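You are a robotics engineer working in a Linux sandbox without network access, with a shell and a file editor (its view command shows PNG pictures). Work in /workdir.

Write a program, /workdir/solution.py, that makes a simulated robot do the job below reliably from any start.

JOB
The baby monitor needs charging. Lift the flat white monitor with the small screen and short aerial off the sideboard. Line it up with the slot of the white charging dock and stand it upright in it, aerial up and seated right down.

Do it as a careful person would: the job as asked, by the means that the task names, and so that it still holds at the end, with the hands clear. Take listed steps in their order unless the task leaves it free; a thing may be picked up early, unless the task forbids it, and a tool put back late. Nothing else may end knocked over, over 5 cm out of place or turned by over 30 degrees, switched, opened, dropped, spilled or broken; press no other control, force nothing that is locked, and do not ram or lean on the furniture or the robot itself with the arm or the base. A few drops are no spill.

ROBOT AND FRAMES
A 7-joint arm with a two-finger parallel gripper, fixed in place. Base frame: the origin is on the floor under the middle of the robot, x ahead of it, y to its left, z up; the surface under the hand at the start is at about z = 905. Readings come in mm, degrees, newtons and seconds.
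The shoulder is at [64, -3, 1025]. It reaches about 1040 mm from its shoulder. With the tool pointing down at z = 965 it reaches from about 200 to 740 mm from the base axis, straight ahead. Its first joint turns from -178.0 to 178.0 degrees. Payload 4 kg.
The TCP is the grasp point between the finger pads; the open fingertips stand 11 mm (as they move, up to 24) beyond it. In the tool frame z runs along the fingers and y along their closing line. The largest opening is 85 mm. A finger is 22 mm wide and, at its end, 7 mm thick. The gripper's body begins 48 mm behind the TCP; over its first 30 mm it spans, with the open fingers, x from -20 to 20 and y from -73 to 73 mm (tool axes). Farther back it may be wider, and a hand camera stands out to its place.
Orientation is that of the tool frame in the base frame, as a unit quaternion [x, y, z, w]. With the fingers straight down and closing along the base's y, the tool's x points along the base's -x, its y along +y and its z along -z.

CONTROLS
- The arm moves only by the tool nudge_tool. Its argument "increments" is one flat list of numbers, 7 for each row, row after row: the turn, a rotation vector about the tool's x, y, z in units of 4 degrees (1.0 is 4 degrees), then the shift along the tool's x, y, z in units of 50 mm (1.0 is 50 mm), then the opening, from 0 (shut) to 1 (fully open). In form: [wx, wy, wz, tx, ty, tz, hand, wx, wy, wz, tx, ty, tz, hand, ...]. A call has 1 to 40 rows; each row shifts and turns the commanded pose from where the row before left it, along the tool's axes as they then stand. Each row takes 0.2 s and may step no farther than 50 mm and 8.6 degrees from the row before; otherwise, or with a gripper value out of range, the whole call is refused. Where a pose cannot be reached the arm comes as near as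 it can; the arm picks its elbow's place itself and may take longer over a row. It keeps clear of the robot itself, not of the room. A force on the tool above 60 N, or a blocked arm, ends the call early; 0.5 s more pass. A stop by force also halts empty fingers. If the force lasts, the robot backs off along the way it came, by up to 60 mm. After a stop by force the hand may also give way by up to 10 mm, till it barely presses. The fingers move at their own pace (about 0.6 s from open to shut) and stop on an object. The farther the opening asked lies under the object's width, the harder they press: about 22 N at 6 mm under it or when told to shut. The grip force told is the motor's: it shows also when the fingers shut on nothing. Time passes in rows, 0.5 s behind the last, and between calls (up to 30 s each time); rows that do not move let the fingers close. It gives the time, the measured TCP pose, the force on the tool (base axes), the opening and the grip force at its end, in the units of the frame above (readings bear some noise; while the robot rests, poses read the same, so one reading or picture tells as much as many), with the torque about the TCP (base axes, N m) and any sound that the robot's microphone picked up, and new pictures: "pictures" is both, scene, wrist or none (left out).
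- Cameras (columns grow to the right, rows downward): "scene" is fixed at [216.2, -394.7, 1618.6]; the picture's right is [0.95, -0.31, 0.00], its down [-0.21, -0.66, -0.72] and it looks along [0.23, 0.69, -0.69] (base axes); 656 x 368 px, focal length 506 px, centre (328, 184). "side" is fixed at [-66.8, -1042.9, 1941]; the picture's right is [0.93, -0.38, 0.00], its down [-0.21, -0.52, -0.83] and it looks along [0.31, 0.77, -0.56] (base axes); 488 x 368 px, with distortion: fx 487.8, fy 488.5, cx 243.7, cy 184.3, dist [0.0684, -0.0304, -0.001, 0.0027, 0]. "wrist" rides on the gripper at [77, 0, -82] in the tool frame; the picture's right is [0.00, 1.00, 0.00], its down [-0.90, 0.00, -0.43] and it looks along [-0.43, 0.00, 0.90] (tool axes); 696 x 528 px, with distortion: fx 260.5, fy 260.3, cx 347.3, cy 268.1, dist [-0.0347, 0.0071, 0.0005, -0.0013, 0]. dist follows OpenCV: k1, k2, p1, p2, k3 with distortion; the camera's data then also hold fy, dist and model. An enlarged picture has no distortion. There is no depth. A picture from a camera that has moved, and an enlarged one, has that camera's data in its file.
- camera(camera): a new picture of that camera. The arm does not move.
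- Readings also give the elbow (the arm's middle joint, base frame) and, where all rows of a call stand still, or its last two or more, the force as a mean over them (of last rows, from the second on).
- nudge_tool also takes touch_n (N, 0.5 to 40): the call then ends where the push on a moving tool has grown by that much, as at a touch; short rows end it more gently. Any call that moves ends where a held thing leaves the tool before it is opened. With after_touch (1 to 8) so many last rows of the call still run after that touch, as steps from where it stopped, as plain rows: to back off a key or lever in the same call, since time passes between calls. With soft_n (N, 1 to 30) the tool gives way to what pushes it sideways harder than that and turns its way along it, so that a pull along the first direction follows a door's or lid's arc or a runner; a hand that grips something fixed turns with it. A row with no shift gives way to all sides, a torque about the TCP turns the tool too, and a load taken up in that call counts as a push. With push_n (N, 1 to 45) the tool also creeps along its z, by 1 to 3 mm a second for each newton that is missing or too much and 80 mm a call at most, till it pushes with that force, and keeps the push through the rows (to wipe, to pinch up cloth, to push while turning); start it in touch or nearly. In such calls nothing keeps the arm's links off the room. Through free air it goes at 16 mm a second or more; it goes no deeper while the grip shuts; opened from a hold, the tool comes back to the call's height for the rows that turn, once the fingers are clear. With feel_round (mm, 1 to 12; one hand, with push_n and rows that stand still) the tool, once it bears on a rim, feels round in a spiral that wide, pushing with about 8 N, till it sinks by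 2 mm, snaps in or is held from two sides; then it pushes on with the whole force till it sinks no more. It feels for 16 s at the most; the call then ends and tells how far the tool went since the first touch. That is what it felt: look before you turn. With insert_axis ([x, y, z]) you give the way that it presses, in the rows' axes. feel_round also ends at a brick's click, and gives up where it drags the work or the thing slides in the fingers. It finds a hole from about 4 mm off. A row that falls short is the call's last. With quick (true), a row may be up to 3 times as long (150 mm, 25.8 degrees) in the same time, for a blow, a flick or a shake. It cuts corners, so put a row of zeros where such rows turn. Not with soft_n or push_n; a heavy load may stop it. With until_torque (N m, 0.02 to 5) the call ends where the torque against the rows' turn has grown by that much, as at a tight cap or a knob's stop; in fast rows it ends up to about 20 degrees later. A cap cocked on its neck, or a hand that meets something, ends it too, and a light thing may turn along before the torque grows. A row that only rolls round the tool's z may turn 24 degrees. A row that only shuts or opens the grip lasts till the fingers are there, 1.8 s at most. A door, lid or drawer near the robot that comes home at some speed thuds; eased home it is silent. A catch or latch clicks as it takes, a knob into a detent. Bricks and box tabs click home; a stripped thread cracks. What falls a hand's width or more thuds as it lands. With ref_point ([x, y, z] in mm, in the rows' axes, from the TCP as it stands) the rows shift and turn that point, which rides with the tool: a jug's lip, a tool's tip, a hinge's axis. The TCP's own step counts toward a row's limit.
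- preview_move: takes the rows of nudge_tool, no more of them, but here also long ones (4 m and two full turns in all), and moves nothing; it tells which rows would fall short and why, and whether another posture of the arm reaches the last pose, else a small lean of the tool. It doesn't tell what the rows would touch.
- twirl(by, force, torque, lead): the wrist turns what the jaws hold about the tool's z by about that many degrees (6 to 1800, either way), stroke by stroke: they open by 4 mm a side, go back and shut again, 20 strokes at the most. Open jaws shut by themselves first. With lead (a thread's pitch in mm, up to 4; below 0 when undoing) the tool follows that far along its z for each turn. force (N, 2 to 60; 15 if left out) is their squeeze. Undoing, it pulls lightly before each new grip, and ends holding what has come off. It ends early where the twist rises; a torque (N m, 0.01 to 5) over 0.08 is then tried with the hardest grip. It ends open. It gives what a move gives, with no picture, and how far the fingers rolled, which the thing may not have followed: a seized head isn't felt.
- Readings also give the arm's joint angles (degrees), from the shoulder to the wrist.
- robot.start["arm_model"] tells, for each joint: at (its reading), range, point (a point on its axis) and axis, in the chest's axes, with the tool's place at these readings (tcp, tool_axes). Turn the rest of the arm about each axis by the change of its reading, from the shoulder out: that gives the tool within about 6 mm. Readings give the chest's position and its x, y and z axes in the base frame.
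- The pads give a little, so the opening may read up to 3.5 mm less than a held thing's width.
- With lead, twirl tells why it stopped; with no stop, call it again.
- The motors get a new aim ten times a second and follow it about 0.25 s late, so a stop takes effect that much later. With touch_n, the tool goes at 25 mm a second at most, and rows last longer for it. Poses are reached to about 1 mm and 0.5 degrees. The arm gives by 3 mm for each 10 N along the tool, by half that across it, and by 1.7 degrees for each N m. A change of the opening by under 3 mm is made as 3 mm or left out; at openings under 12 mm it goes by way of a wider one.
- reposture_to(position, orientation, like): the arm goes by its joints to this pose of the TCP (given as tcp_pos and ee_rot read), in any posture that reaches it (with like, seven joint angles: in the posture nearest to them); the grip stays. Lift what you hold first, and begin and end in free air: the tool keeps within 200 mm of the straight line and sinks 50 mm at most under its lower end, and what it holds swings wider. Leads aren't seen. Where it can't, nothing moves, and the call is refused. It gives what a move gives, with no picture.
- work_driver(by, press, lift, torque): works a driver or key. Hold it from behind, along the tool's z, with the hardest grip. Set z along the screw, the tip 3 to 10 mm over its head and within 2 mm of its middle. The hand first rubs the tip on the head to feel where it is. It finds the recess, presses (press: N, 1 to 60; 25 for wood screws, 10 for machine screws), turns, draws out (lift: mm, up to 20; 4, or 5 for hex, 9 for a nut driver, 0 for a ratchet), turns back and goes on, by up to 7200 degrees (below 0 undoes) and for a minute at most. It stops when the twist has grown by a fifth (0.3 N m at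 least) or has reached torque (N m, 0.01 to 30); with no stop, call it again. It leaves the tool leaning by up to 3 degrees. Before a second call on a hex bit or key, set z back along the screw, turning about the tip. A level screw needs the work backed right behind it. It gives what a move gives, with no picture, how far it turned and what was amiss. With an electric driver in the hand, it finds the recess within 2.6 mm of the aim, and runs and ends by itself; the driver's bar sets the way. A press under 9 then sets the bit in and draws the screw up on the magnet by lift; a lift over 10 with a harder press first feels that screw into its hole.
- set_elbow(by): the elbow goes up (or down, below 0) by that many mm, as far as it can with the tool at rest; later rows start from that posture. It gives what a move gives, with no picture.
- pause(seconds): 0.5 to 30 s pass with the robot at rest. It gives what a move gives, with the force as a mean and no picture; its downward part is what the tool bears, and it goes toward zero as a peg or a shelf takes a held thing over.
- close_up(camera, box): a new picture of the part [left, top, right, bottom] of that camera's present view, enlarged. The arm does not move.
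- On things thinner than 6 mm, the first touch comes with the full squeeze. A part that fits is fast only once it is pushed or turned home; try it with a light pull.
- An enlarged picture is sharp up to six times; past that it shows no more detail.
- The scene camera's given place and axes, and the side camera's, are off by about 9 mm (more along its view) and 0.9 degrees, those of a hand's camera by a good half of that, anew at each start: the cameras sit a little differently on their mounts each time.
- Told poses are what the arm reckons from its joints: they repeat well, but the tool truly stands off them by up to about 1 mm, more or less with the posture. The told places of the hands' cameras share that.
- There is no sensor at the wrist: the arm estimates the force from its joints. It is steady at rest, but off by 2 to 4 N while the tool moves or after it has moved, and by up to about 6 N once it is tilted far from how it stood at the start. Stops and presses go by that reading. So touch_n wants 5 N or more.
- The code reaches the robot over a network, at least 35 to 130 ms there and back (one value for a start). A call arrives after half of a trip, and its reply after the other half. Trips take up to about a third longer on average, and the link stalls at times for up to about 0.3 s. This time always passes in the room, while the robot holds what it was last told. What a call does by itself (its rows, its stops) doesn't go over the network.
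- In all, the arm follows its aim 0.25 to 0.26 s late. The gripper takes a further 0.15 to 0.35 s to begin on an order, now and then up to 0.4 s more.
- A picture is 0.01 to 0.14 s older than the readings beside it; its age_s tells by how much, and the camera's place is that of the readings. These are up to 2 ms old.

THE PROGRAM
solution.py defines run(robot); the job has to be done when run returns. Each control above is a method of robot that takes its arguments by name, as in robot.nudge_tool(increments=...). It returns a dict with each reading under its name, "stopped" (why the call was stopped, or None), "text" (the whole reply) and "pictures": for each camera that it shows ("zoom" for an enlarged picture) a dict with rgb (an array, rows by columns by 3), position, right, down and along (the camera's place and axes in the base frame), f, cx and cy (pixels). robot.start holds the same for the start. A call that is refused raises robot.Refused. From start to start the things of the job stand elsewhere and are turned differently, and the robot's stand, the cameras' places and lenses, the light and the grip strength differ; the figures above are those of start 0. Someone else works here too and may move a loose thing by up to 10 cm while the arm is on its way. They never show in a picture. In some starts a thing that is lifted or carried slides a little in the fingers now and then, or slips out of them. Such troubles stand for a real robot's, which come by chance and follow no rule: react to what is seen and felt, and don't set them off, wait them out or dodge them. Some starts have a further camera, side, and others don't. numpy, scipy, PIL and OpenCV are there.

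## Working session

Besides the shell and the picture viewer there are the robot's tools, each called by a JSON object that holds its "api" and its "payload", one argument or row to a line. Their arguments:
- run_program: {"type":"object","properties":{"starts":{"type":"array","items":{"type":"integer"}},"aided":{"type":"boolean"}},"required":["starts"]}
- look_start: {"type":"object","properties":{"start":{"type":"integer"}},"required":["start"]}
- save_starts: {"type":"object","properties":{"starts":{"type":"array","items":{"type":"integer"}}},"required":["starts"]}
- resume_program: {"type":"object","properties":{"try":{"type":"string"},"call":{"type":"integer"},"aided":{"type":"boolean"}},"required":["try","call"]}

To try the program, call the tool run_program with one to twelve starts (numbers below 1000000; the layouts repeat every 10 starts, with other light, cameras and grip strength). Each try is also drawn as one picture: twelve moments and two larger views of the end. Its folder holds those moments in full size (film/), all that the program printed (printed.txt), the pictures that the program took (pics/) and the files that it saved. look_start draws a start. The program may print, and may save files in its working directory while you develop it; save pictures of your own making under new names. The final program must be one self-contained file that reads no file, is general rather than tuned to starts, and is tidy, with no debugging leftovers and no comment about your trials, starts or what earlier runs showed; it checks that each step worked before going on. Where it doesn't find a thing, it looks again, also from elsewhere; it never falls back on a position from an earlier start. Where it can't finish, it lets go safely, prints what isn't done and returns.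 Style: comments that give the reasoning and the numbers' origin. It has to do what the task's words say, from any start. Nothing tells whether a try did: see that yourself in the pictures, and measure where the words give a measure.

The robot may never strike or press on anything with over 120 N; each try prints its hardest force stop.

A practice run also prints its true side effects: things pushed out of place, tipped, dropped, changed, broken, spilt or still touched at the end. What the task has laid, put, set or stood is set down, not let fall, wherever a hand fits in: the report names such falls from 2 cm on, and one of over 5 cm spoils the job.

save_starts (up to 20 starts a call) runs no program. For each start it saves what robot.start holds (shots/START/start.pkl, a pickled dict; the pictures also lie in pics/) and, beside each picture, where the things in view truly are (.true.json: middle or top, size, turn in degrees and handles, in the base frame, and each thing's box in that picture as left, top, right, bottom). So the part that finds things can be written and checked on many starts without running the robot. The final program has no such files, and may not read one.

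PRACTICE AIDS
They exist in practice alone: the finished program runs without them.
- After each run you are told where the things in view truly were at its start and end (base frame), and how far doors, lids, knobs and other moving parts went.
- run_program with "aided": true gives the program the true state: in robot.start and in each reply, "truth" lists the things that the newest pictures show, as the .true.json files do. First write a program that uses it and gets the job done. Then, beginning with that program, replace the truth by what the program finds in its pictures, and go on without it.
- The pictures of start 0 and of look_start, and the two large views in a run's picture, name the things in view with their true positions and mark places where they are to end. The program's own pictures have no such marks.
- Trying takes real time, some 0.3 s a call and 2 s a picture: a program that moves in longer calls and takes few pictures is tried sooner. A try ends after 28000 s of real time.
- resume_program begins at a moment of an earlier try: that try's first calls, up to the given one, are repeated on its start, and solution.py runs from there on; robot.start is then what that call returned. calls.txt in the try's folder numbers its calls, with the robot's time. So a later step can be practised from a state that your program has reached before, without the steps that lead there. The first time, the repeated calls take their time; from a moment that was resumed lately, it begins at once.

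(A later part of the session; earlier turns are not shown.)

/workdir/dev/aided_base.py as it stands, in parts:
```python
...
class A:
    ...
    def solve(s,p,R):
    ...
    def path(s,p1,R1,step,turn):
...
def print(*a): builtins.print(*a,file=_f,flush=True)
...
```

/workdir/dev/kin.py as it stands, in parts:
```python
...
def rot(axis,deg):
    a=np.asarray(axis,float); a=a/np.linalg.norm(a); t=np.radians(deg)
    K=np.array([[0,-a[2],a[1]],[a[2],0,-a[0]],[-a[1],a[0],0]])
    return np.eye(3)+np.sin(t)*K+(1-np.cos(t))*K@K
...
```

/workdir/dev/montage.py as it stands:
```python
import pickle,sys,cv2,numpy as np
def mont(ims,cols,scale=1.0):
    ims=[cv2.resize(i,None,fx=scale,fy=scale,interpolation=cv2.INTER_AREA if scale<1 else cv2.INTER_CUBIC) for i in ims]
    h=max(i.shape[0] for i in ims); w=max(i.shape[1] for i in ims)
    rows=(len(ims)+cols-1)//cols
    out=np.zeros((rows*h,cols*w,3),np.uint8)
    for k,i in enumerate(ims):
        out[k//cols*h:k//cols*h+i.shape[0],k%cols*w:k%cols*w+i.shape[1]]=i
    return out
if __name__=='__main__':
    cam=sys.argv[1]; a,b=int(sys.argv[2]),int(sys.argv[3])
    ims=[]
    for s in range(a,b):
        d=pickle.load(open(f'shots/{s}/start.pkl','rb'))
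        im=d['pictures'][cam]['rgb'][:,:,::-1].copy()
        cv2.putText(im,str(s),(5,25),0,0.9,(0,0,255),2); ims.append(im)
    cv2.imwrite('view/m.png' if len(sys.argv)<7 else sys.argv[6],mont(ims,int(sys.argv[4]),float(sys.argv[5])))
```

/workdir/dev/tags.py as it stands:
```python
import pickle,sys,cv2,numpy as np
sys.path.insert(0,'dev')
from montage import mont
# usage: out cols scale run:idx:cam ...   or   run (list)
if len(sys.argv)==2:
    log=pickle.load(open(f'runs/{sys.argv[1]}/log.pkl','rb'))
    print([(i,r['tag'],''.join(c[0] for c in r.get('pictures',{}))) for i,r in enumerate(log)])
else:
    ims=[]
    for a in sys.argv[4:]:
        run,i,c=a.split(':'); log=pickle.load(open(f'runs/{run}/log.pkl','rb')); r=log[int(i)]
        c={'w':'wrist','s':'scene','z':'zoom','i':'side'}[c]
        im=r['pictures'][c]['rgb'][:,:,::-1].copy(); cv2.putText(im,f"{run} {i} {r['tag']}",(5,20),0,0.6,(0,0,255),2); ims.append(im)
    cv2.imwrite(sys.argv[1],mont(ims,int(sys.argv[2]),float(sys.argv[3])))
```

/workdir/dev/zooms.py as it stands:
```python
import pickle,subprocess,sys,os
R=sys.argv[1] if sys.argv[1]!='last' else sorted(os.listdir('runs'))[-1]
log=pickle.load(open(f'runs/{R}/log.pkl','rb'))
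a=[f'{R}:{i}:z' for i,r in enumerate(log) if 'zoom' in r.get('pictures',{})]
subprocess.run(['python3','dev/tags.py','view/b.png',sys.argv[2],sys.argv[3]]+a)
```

```bash
cd /workdir && python3 dev/zooms.py last 3 0.55
```

```text
(no output)
```

View /workdir/view/b.png

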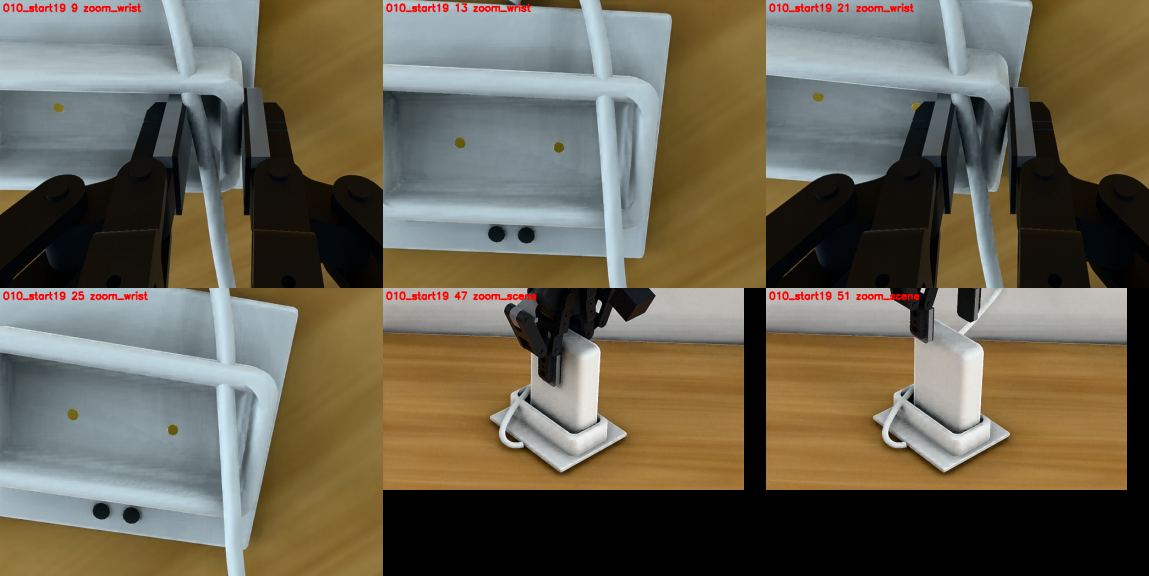

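```bash
cd /workdir && cat > dev/geo.py <<'E'
# offline: measure the shapes of dock and monitor from the aided runs
import pickle,sys,cv2,numpy as np,itertools,glob
from scipy.optimize import least_squares
from scipy.spatial.transform import Rotation as Rot
from scipy.ndimage import map_coordinates,gaussian_filter1d
sys.path.insert(0,'dev')
from kin import rot
np.set_printoptions(precision=2,suppress=True,linewidth=170)
Z=np.array([0,0,1.])
def rbox(hx,hy,z0,z1,r):
    out=[]
    for s in itertools.product((-1,1),repeat=3):
        c=np.array([s[0]*(hx-r),s[1]*(hy-r),z1-r if s[2]>0 else z0+r])
        for d in itertools.product((0,1),repeat=3):
            if any(d): out.append(c+r*np.array(d)*s/np.sqrt(sum(d)))
    return np.array(out)
def ring(hx,hy,r,z,n=4):
    return np.array([[sx*(hx-r+r*np.cos(a)),sy*(hy-r+r*np.sin(a)),z] for sx in(-1,1) for sy in(-1,1) for a in np.linspace(0,np.pi/2,n)])
names='mx my mh mr ax ay ar ah sx s0 s1 px py ph pr cx cy cr ch ce lx ly lr kx kr kz'.split()
g0=np.array([38,14,110,7,28,0,4,135,28,62,92,55,45,4,1.5,49,24,8,30,2,7,-34,3.6,20,2,12.])
def models(g):
    G=dict(zip(names,g))
    ae=np.vstack([ring(G['ar'],G['ar'],G['ar'],z) for z in (G['mh']-4,G['ah'])])+[G['ax'],G['ay'],0]
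    scr=np.array([[sx*G['sx'],-G['my'],z] for sx in(-1,1) for z in (G['s0'],G['s1'])])
    col=np.vstack([ring(G['cx'],G['cy'],G['cr'],G['ph']),ring(G['cx'],G['cy'],G['cr'],G['ch']-G['ce']),ring(G['cx']-G['ce'],G['cy']-G['ce'],G['cr']-G['ce'],G['ch'])])
    led=[ring(G['lr'],G['lr'],G['lr'],G['ph']+.5)+[s*G['lx'],G['ly'],0] for s in(-1,1)]
    ct=[ring(G['kr'],G['kr'],G['kr'],G['kz'])+[s*G['kx'],0,0] for s in(-1,1)]
    return {'m':[(rbox(G['mx'],G['my'],0,G['mh'],G['mr']),'w'),(ae,'w'),(scr,'d')],
            'd':[(rbox(G['px'],G['py'],0,G['ph'],G['pr']),'w'),(col,'w')]+[(l,'d') for l in led]+[(c,'g') for c in ct]}
class V:
    def __init__(s,p):
        s.rgb=p['rgb']; im=cv2.GaussianBlur(p['rgb'].astype(np.float32),(0,0),.8)
        b=im[...,2]; w=np.median(im[b>=np.percentile(b,98)],axis=0); im=im/w
        s.s=np.log((im[...,0]+.06)/(im[...,2]+.06)); s.l=im.mean(2)
        s.pos=p['position']; s.R=np.array([p['right'],p['down'],p['along']]).T; s.f=p['f']; s.c=np.array([p['cx'],p['cy']])-.5
    def proj(s,P,cal):
        C=((P-s.pos)@s.R-cal[:3])@Rot.from_rotvec(np.radians(cal[3:])).as_matrix()
        return C[:,:2]/C[:,2:]*s.f+s.c
def W(P,x): return P@rot(Z,x[2]).T+[x[0],x[1],905]
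def measure(v,parts,x,cal,mm,kind):
    out=[]; uvs=[v.proj(W(P,x),cal) for P,_ in parts]
    hulls=[cv2.convexHull(u.astype(np.float32),returnPoints=False)[:,0] for u in uvs]
    sc=v.f/np.linalg.norm(v.pos-[x[0],x[1],930]); rg=int(mm*sc)+3
    cam=rot(Z,x[2]).T@(v.pos-[x[0],x[1],905])
    for k,((P,t),uv,h) in enumerate(zip(parts,uvs,hulls)):
        if kind=='m' and t=='d' and cam[1]>-40: continue
        I=[];
        for a,b in zip(h,np.roll(h,-1)):
            n=max(1,int(np.linalg.norm(uv[a]-uv[b])/6))
            if np.linalg.norm(uv[a]-uv[b])>1.5: I+=[(a,b,(i+.5)/n) for i in range(n)]
        if not I: continue
        I=np.array(I);a=I[:,0].astype(int);b=I[:,1].astype(int);u=I[:,2:]
        q=uv[a]*(1-u)+uv[b]*u; d=uv[b]-uv[a]; n=np.c_[d[:,1],-d[:,0]]; n/=np.linalg.norm(n,axis=1)[:,None]
        n*=np.sign(((q-uv.mean(0))*n).sum(1))[:,None]
        ok=np.ones(len(q),bool)
        for k2 in (0,1):
            if k2!=k and (t=='w' or (kind=='d' and t=='d' and k2==1)):
                poly=uvs[k2][hulls[k2]].astype(np.float32)
                ok&=np.array([cv2.pointPolygonTest(poly,tuple(map(float,p)),True)<-2 for p in q])
        if t=='g':
            poly=cv2.convexHull(v.proj(W(ring(40,15,3,30),x),cal).astype(np.float32))
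            ok&=np.array([cv2.pointPolygonTest(poly,tuple(map(float,p)),True)>2 for p in q])
        r=rg if t=='w' else min(rg,int(2*sc)+3)
        ts=np.arange(-r,r+1); S=q[:,None]+n[:,None]*ts[None,:,None]
        img={'w':v.s,'d':v.l*2,'g':-v.s}[t]
        pr=map_coordinates(img,[S[...,1],S[...,0]],order=1,cval=np.nan)
        gr=np.nan_to_num(pr[:,4:]-pr[:,:-4]); j=gr.argmax(1); gm=gr.max(1)
        wgt=np.clip(gr-.5*gm[:,None],0,None)*(np.abs(np.arange(gr.shape[1])-j[:,None])<=3)
        off=(wgt*ts[2:-2]).sum(1)/np.maximum(wgt.sum(1),1e-9)
        li=map_coordinates(v.l,(q+n*(off[:,None]-3))[:,::-1].T,order=1)
        ok&=(gm>.25)&((li>.3)|(t!='w'))
        out.append((k,a[ok],b[ok],u[ok],n[ok],(q+n*off[:,None])[ok],sc))
    return out
if __name__=='__main__':
    runs=[]
    for f in sorted(glob.glob('runs/004_*/log.pkl'))+['runs/006_start19/log.pkl']:
        log=pickle.load(open(f,'rb')); T={}; obs=[]
        for r in log:
            for t in r.get('truth',[]):
                if 'yaw' in t and t['name'] not in T: T[t['name']]=[*(t.get('centre') or t['top'])[:2],t['yaw']]
        last=None;n=0
        for r in log:
            if r['tag']=='atgrasp': break
            if r['tag']=='zoom_wrist':
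                n+=1; obs.append(('m' if last in('overmon','pre') or (last=='survey' and n==1) else 'd',V(r['pictures']['zoom'])))
            else: last=r['tag']
        tr=np.r_[T['baby monitor'],T['baby monitor dock']]
        runs.append(dict(f=f,obs=obs,tr=tr,x=np.r_[tr,np.zeros(6)]))
    g=g0.copy()
    def res(run,x,M,ms):
        out=[]
        for (kind,v),m in zip(run['obs'],ms):
            xx=x[:3] if kind=='m' else x[3:6]
            for k,a,b,u,n,q,sc in m:
                P=M[kind][k][0]; out.append(((v.proj(W(P[a]*(1-u)+P[b]*u,xx),x[6:])-q)*n).sum(1)/sc)
        return np.concatenate(out)
    for it,mm in enumerate((14,9,5,3,2,1.5,1.5)):
        M=models(g); MS=[]
        for run in runs:
            x=run['x']; ms=[measure(v,M[k][:2] if it<2 else M[k],x[:3] if k=='m' else x[3:6],x[6:],mm,k) for k,v in run['obs']]; MS.append(ms)
            run['x']=least_squares(lambda x:np.r_[res(run,x,M,ms),x[6:9]/5*.5,x[9:]/.5*.5,(x[:6]-run['tr'])*.05],x,loss='cauchy',f_scale=mm/4,max_nfev=15).x
        if it>=2:
            for _ in range(2):
                # joint Gauss-Newton step on shape and poses
                H=np.diag(np.r_[np.full(len(g),.3),np.tile(np.r_[np.full(6,.003),np.full(3,.01),np.full(3,1)],len(runs))]); bb=np.zeros(len(H))
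                Ms=[models(g+1e-3*e) for e in np.eye(len(g))]; M=models(g)
                for i,(run,ms) in enumerate(zip(runs,MS)):
                    r=res(run,run['x'],M,ms); J=np.array([res(run,run['x'],m,ms)-r for m in Ms]+[res(run,run['x']+1e-3*e,M,ms)-r for e in np.eye(12)]).T/1e-3
                    w=1/(1+(r/(mm/4))**2); idx=np.r_[np.arange(len(g)),len(g)+12*i+np.arange(12)]
                    H[np.ix_(idx,idx)]+=J.T@(J*w[:,None]); bb[idx]-=J.T@(w*r); run['rms']=np.median(np.abs(r))
                d=np.linalg.solve(H,bb); g+=d[:len(g)]
                for i,run in enumerate(runs): run['x']+=d[len(g)+12*i:][:12]
    print({n:round(float(v),1) for n,v in zip(names,g)})
    for run in runs: print(run['f'][5:-8],'err',run['x'][:6]-run['tr'],'cal',run['x'][6:],round(run['rms'],2))
    ims=[]; M=models(g)
    for run in (runs[0],runs[5]):
        for k,v in run['obs'][1:5]:
            im=v.rgb[:,:,::-1].copy(); x=run['x']
            for P,t in M[k]+([(ring(42,17,2,30),'x')] if k=='d' else []):
                cv2.polylines(im,[np.round(cv2.convexHull(v.proj(W(P,x[:3] if k=='m' else x[3:6]),x[6:]).astype(np.float32))*16).astype(np.int32)],True,(0,0,255),1,cv2.LINE_AA,4)
            ims.append(im[:,100:600])
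    from montage import mont
    cv2.imwrite('view/a.png',mont(ims,4,.8))
E
time python3 dev/geo.py
```

```text
{'mx': 38.0, 'my': 14.2, 'mh': 104.5, 'mr': 7.6, 'ax': 28.0, 'ay': 0.1, 'ar': 4.1, 'ah': 134.7, 'sx': 26.9, 's0': 60.6, 's1': 90.2, 'px': 55.7, 'py': 45.7, 'ph': 6.4, 'pr': 2.8, 'cx': 50.7, 'cy': 25.5, 'cr': 8.0, 'ch': 27.9, 'ce': 2.0, 'lx': 6.0, 'ly': -36.0, 'lr': 3.5, 'kx': 18.1, 'kr': 1.7, 'kz': 9.9}
004_start0 err [ 1.31 -0.32 -0.09  1.09  0.02  0.23] cal [-4.68  4.97  1.98  0.02  0.88 -0.38] 0.12
004_start1 err [-0.46 -0.45 -0.33  0.55 -0.66  0.17] cal [ 1.   -0.99 11.79 -0.03 -0.93  0.06] 0.1
004_start19 err [ 0.79  0.59  0.31  0.15 -0.22  0.61] cal [  4.76  -2.83 -11.97  -0.44   0.57  -0.71] 0.1
004_start2 err [ 0.05  0.7   0.03  0.76  0.71 -0.09] cal [-3.41  0.12 -0.54 -0.01 -0.58  0.17] 0.09
004_start3 err [ 0.61 -0.3   0.71  0.63 -0.04  0.13] cal [ 0.54 -0.58  5.13  0.28 -0.43 -0.48] 0.13
004_start4 err [ 0.63  0.16  0.36  0.35  0.3  -0.16] cal [ 1.41 -1.87  9.46  0.27 -0.08 -0.18] 0.11
004_start5 err [-0.75  0.52  0.11 -0.38 -0.09  0.22] cal [ 7.03  1.19 -3.96  0.14  0.54 -0.63] 0.09
004_start6 err [-0.57 -0.02  0.47  0.47  0.83  0.39] cal [-3.43 -0.05 -2.6  -0.24 -0.57  0.03] 0.11
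004_start7 err [-0.1  -0.81  0.27  0.6  -0.13  0.19] cal [ 0.95 -7.46  6.36  0.19  0.18 -0.3 ] 0.1
004_start9 err [0.6  0.9  0.21 0.47 0.67 0.39] cal [-1.53 -1.25  4.13 -0.01 -0.03 -0.24] 0.11
006_start19 err [ 0.    0.    0.    0.36 -1.79 -0.57] cal [  5.24  -3.63 -12.37  -0.54  -0.03   0.24] 0.09
real	0m9.288s
user	0m16.969s
sys	0m0.451s
```

View /workdir/view/a.png

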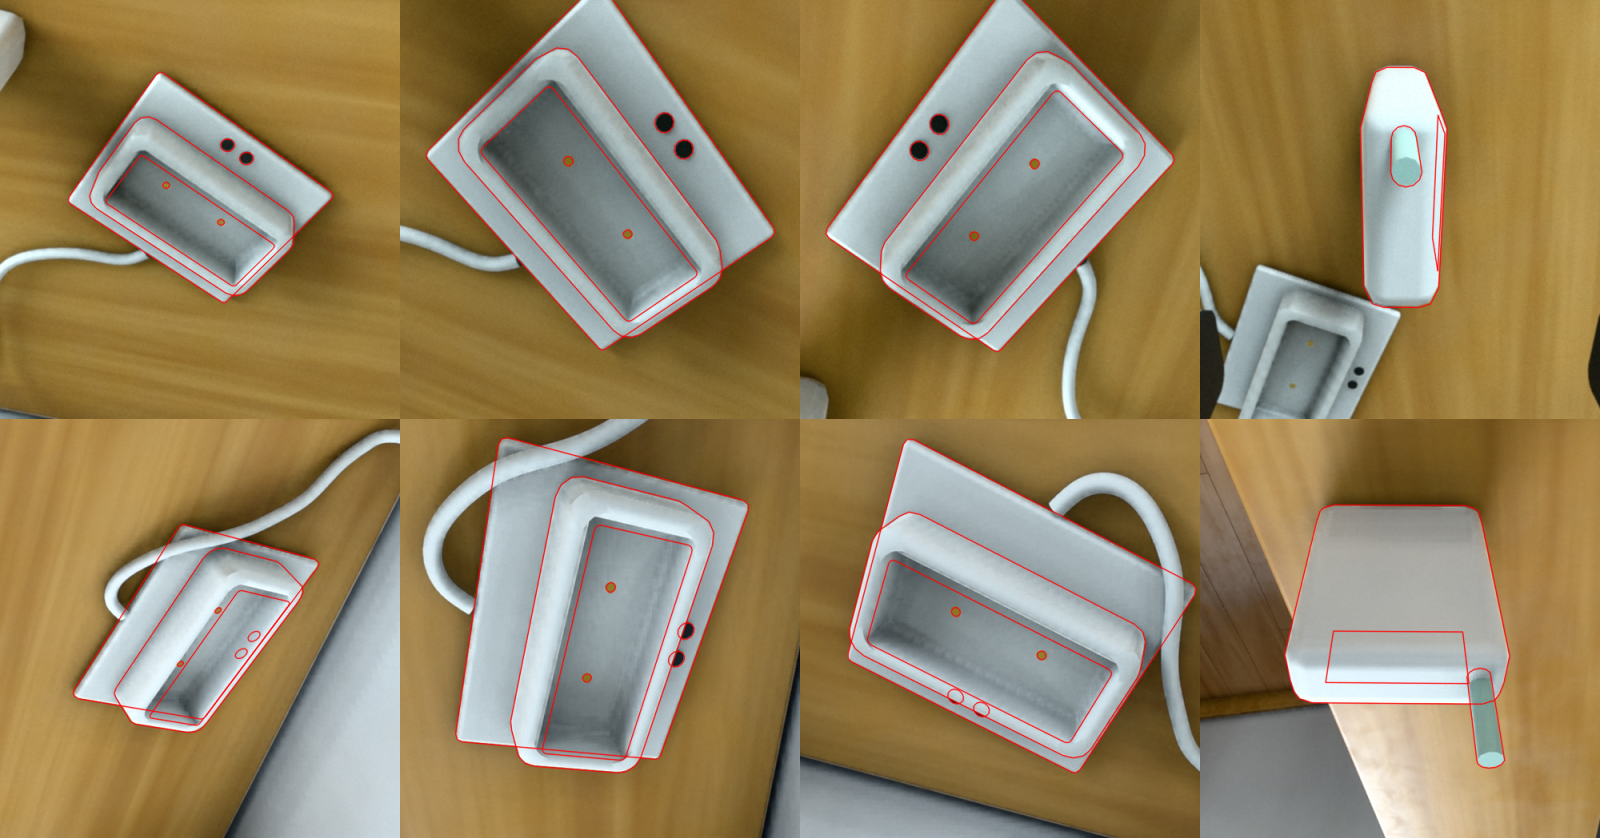

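```bash
cd /workdir && sed -e 's/^g0=np.array.*/g0=np.array([38,14,105,7.5,28,0,4,135,27,61,90,55,45,8,2,50,25,8,30,2,6,-36,3.5,18,1.7,12.3])/' -e 's/np.full(len(g),.3)/np.array([1e9 if n in "mx my ah px py ch".split() else .3 for n in names])/' dev/geo.py > dev/geo2.py && python3 dev/geo2.py
```

```text
{'mx': 38.0, 'my': 14.0, 'mh': 104.8, 'mr': 7.6, 'ax': 27.9, 'ay': 0.0, 'ar': 4.1, 'ah': 135.0, 'sx': 26.7, 's0': 60.5, 's1': 90.0, 'px': 55.0, 'py': 45.0, 'ph': 8.2, 'pr': 2.4, 'cx': 50.5, 'cy': 24.9, 'cr': 7.2, 'ch': 30.0, 'ce': 3.3, 'lx': 6.0, 'ly': -35.7, 'lr': 3.4, 'kx': 18.0, 'kr': 1.7, 'kz': 11.1}
004_start0 err [ 1.12  0.17 -0.16  0.89 -0.04  0.16] cal [-4.93  5.1   3.02  0.03  0.92 -0.29] 0.13
004_start1 err [-0.3  -0.48 -0.4   0.25 -0.7   0.11] cal [ 0.94 -0.76 12.46 -0.01 -0.9   0.1 ] 0.14
004_start19 err [ 0.3   0.56  0.21  0.12 -0.42  0.49] cal [  4.33  -1.94 -11.12  -0.31   0.61  -0.56] 0.14
004_start2 err [ 0.27  0.75  0.03  0.43  0.63 -0.14] cal [-3.48  0.38  0.12  0.02 -0.56  0.22] 0.12
004_start3 err [ 0.59 -0.01  0.6   0.35 -0.21  0.05] cal [ 0.25 -0.32  6.01  0.32 -0.41 -0.37] 0.15
004_start4 err [ 0.78  0.13  0.41 -0.16  0.38 -0.15] cal [ 1.48 -1.61  9.62  0.27 -0.08 -0.17] 0.12
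004_start5 err [-0.78  0.68  0.   -0.66 -0.13  0.12] cal [ 6.96  1.66 -2.95  0.23  0.54 -0.54] 0.13
004_start6 err [-0.29  0.26  0.16  0.33  0.62  0.36] cal [-3.41  0.23 -2.28 -0.26 -0.58  0.06] 0.15
004_start7 err [ 0.   -0.68  0.32  0.3  -0.25  0.19] cal [ 1.22 -7.37  6.96  0.17  0.12 -0.34] 0.12
004_start9 err [0.15 0.88 0.09 0.38 0.4  0.28] cal [-1.94 -0.49  4.8   0.11  0.01 -0.11] 0.15
006_start19 err [ 0.    0.    0.    0.07 -1.74 -0.45] cal [  5.15  -5.75 -12.24  -1.25  -0.     0.13] 0.17
```

```bash
cd /workdir && python3 - <<'E'
import pickle,glob,json,cv2,numpy as np,sys
sys.path.insert(0,'dev')
from montage import mont
from scipy.spatial.transform import Rotation as Rot
np.set_printoptions(precision=2,suppress=True,linewidth=200)
for f in sorted(glob.glob('runs/004_*/log.pkl'))[:6]:
    log=pickle.load(open(f,'rb')); out=[];wd=[]
    for r in log[:22]:
        p=r.get('pictures',{}); p=p.get('wrist') or (p.get('zoom') if r['tag']=='zoom_wrist' else None)
        if p is None: continue
        im=cv2.GaussianBlur(p['rgb'].astype(np.float32),(0,0),.8); b=im[...,2]; w=np.median(im[b>=np.percentile(b,98)],axis=0)
        out.append(np.log(w[0]/w[2]))
    print(f[5:16],np.array(out))
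print('aim vs things')
o=[]
for s in range(20):
    d=pickle.load(open(f'shots/{s}/start.pkl','rb')); c=d['pictures']['scene']; a=c['position']+c['along']*(905-c['position'][2])/c['along'][2]
    o.append(np.round([np.degrees(np.arctan2(a[1],a[0])),np.hypot(*a[:2])]).astype(int).tolist())
print(o)
# hand extents drawn on scene zooms
S=[(0,0,-100,42),(77,0,-88,32),(-55,0,-112,28),(55,25,-170,35),(55,-25,-170,35),(0,0,-160,48),(0,0,-235,50)]
ims=[]
for run,i in (('004_start7',18),('004_start2',18),('004_start5',2)):
    log=pickle.load(open(f'runs/{run}/log.pkl','rb'))
    while 'scene' not in log[i].get('pictures',{}): i-=1
    r=log[i]; c=r['pictures']['scene']; im=cv2.resize(c['rgb'][:,:,::-1],None,fx=2.5,fy=2.5,interpolation=cv2.INTER_CUBIC)
    R=Rot.from_quat(r['ee_rot']).as_matrix()
    for x,y,z,rr in S+[(0,0,0,3)]:
        v=R@[x,y,z]+r['tcp_pos']-c['position']; dd=v@c['along']; u=np.array([c['cx']+c['f']*(v@c['right'])/dd,c['cy']+c['f']*(v@c['down'])/dd])*2.5
        cv2.circle(im,tuple(u.astype(int)),int(2.5*c['f']*rr/dd),(0,0,255),1)
    u=u.astype(int); ims.append(im[max(0,u[1]-430):u[1]+60,max(0,u[0]-240):u[0]+240])
cv2.imwrite('view/a.png',mont(ims,3,1))
E
```

```text
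004_start0/ [-0.11 -0.11 -0.11 -0.07 -0.09 -0.11 -0.09 -0.11 -0.13 -0.08 -0.13 -0.06 -0.07 -0.09 -0.05 -0.12 -0.05 -0.   -0.11]
004_start1/ [ 0.03  0.04  0.03  0.03  0.06  0.02  0.04  0.02  0.04  0.02  0.03  0.02  0.03  0.04 -0.35  0.03  0.02  0.02  0.01]
004_start19 [-0.12 -0.13 -0.16 -0.15 -0.13 -0.15 -0.14 -0.15 -0.14 -0.16 -0.15 -0.16 -0.12 -0.12 -0.11 -0.13 -0.14 -0.12 -0.12]
004_start2/ [0.13 0.1  0.12 0.12 0.14 0.11 0.16 0.12 0.15 0.1  0.12 0.1  0.14 0.15 0.12 0.15 0.11 0.15 0.12]
004_start3/ [0.1  0.07 0.08 0.08 0.08 0.08 0.11 0.08 0.08 0.08 0.08 0.08 0.05 0.03 0.11 0.07 0.1  0.09 0.08]
004_start4/ [-0.11 -0.08 -0.1  -0.1  -0.06 -0.1  -0.09 -0.11 -0.06 -0.11 -0.06 -0.1  -0.09 -0.09 -0.07 -0.09 -0.07 -0.08 -0.07]
aim vs things
[[35, 550], [32, 725], [-15, 608], [-13, 679], [38, 568], [33, 645], [12, 564], [17, 494], [-32, 582], [25, 754], [40, 627], [20, 632], [40, 412], [-5, 658], [27, 607], [36, 662], [9, 679], [40, 433], [-13, 543], [72, 764]]
```

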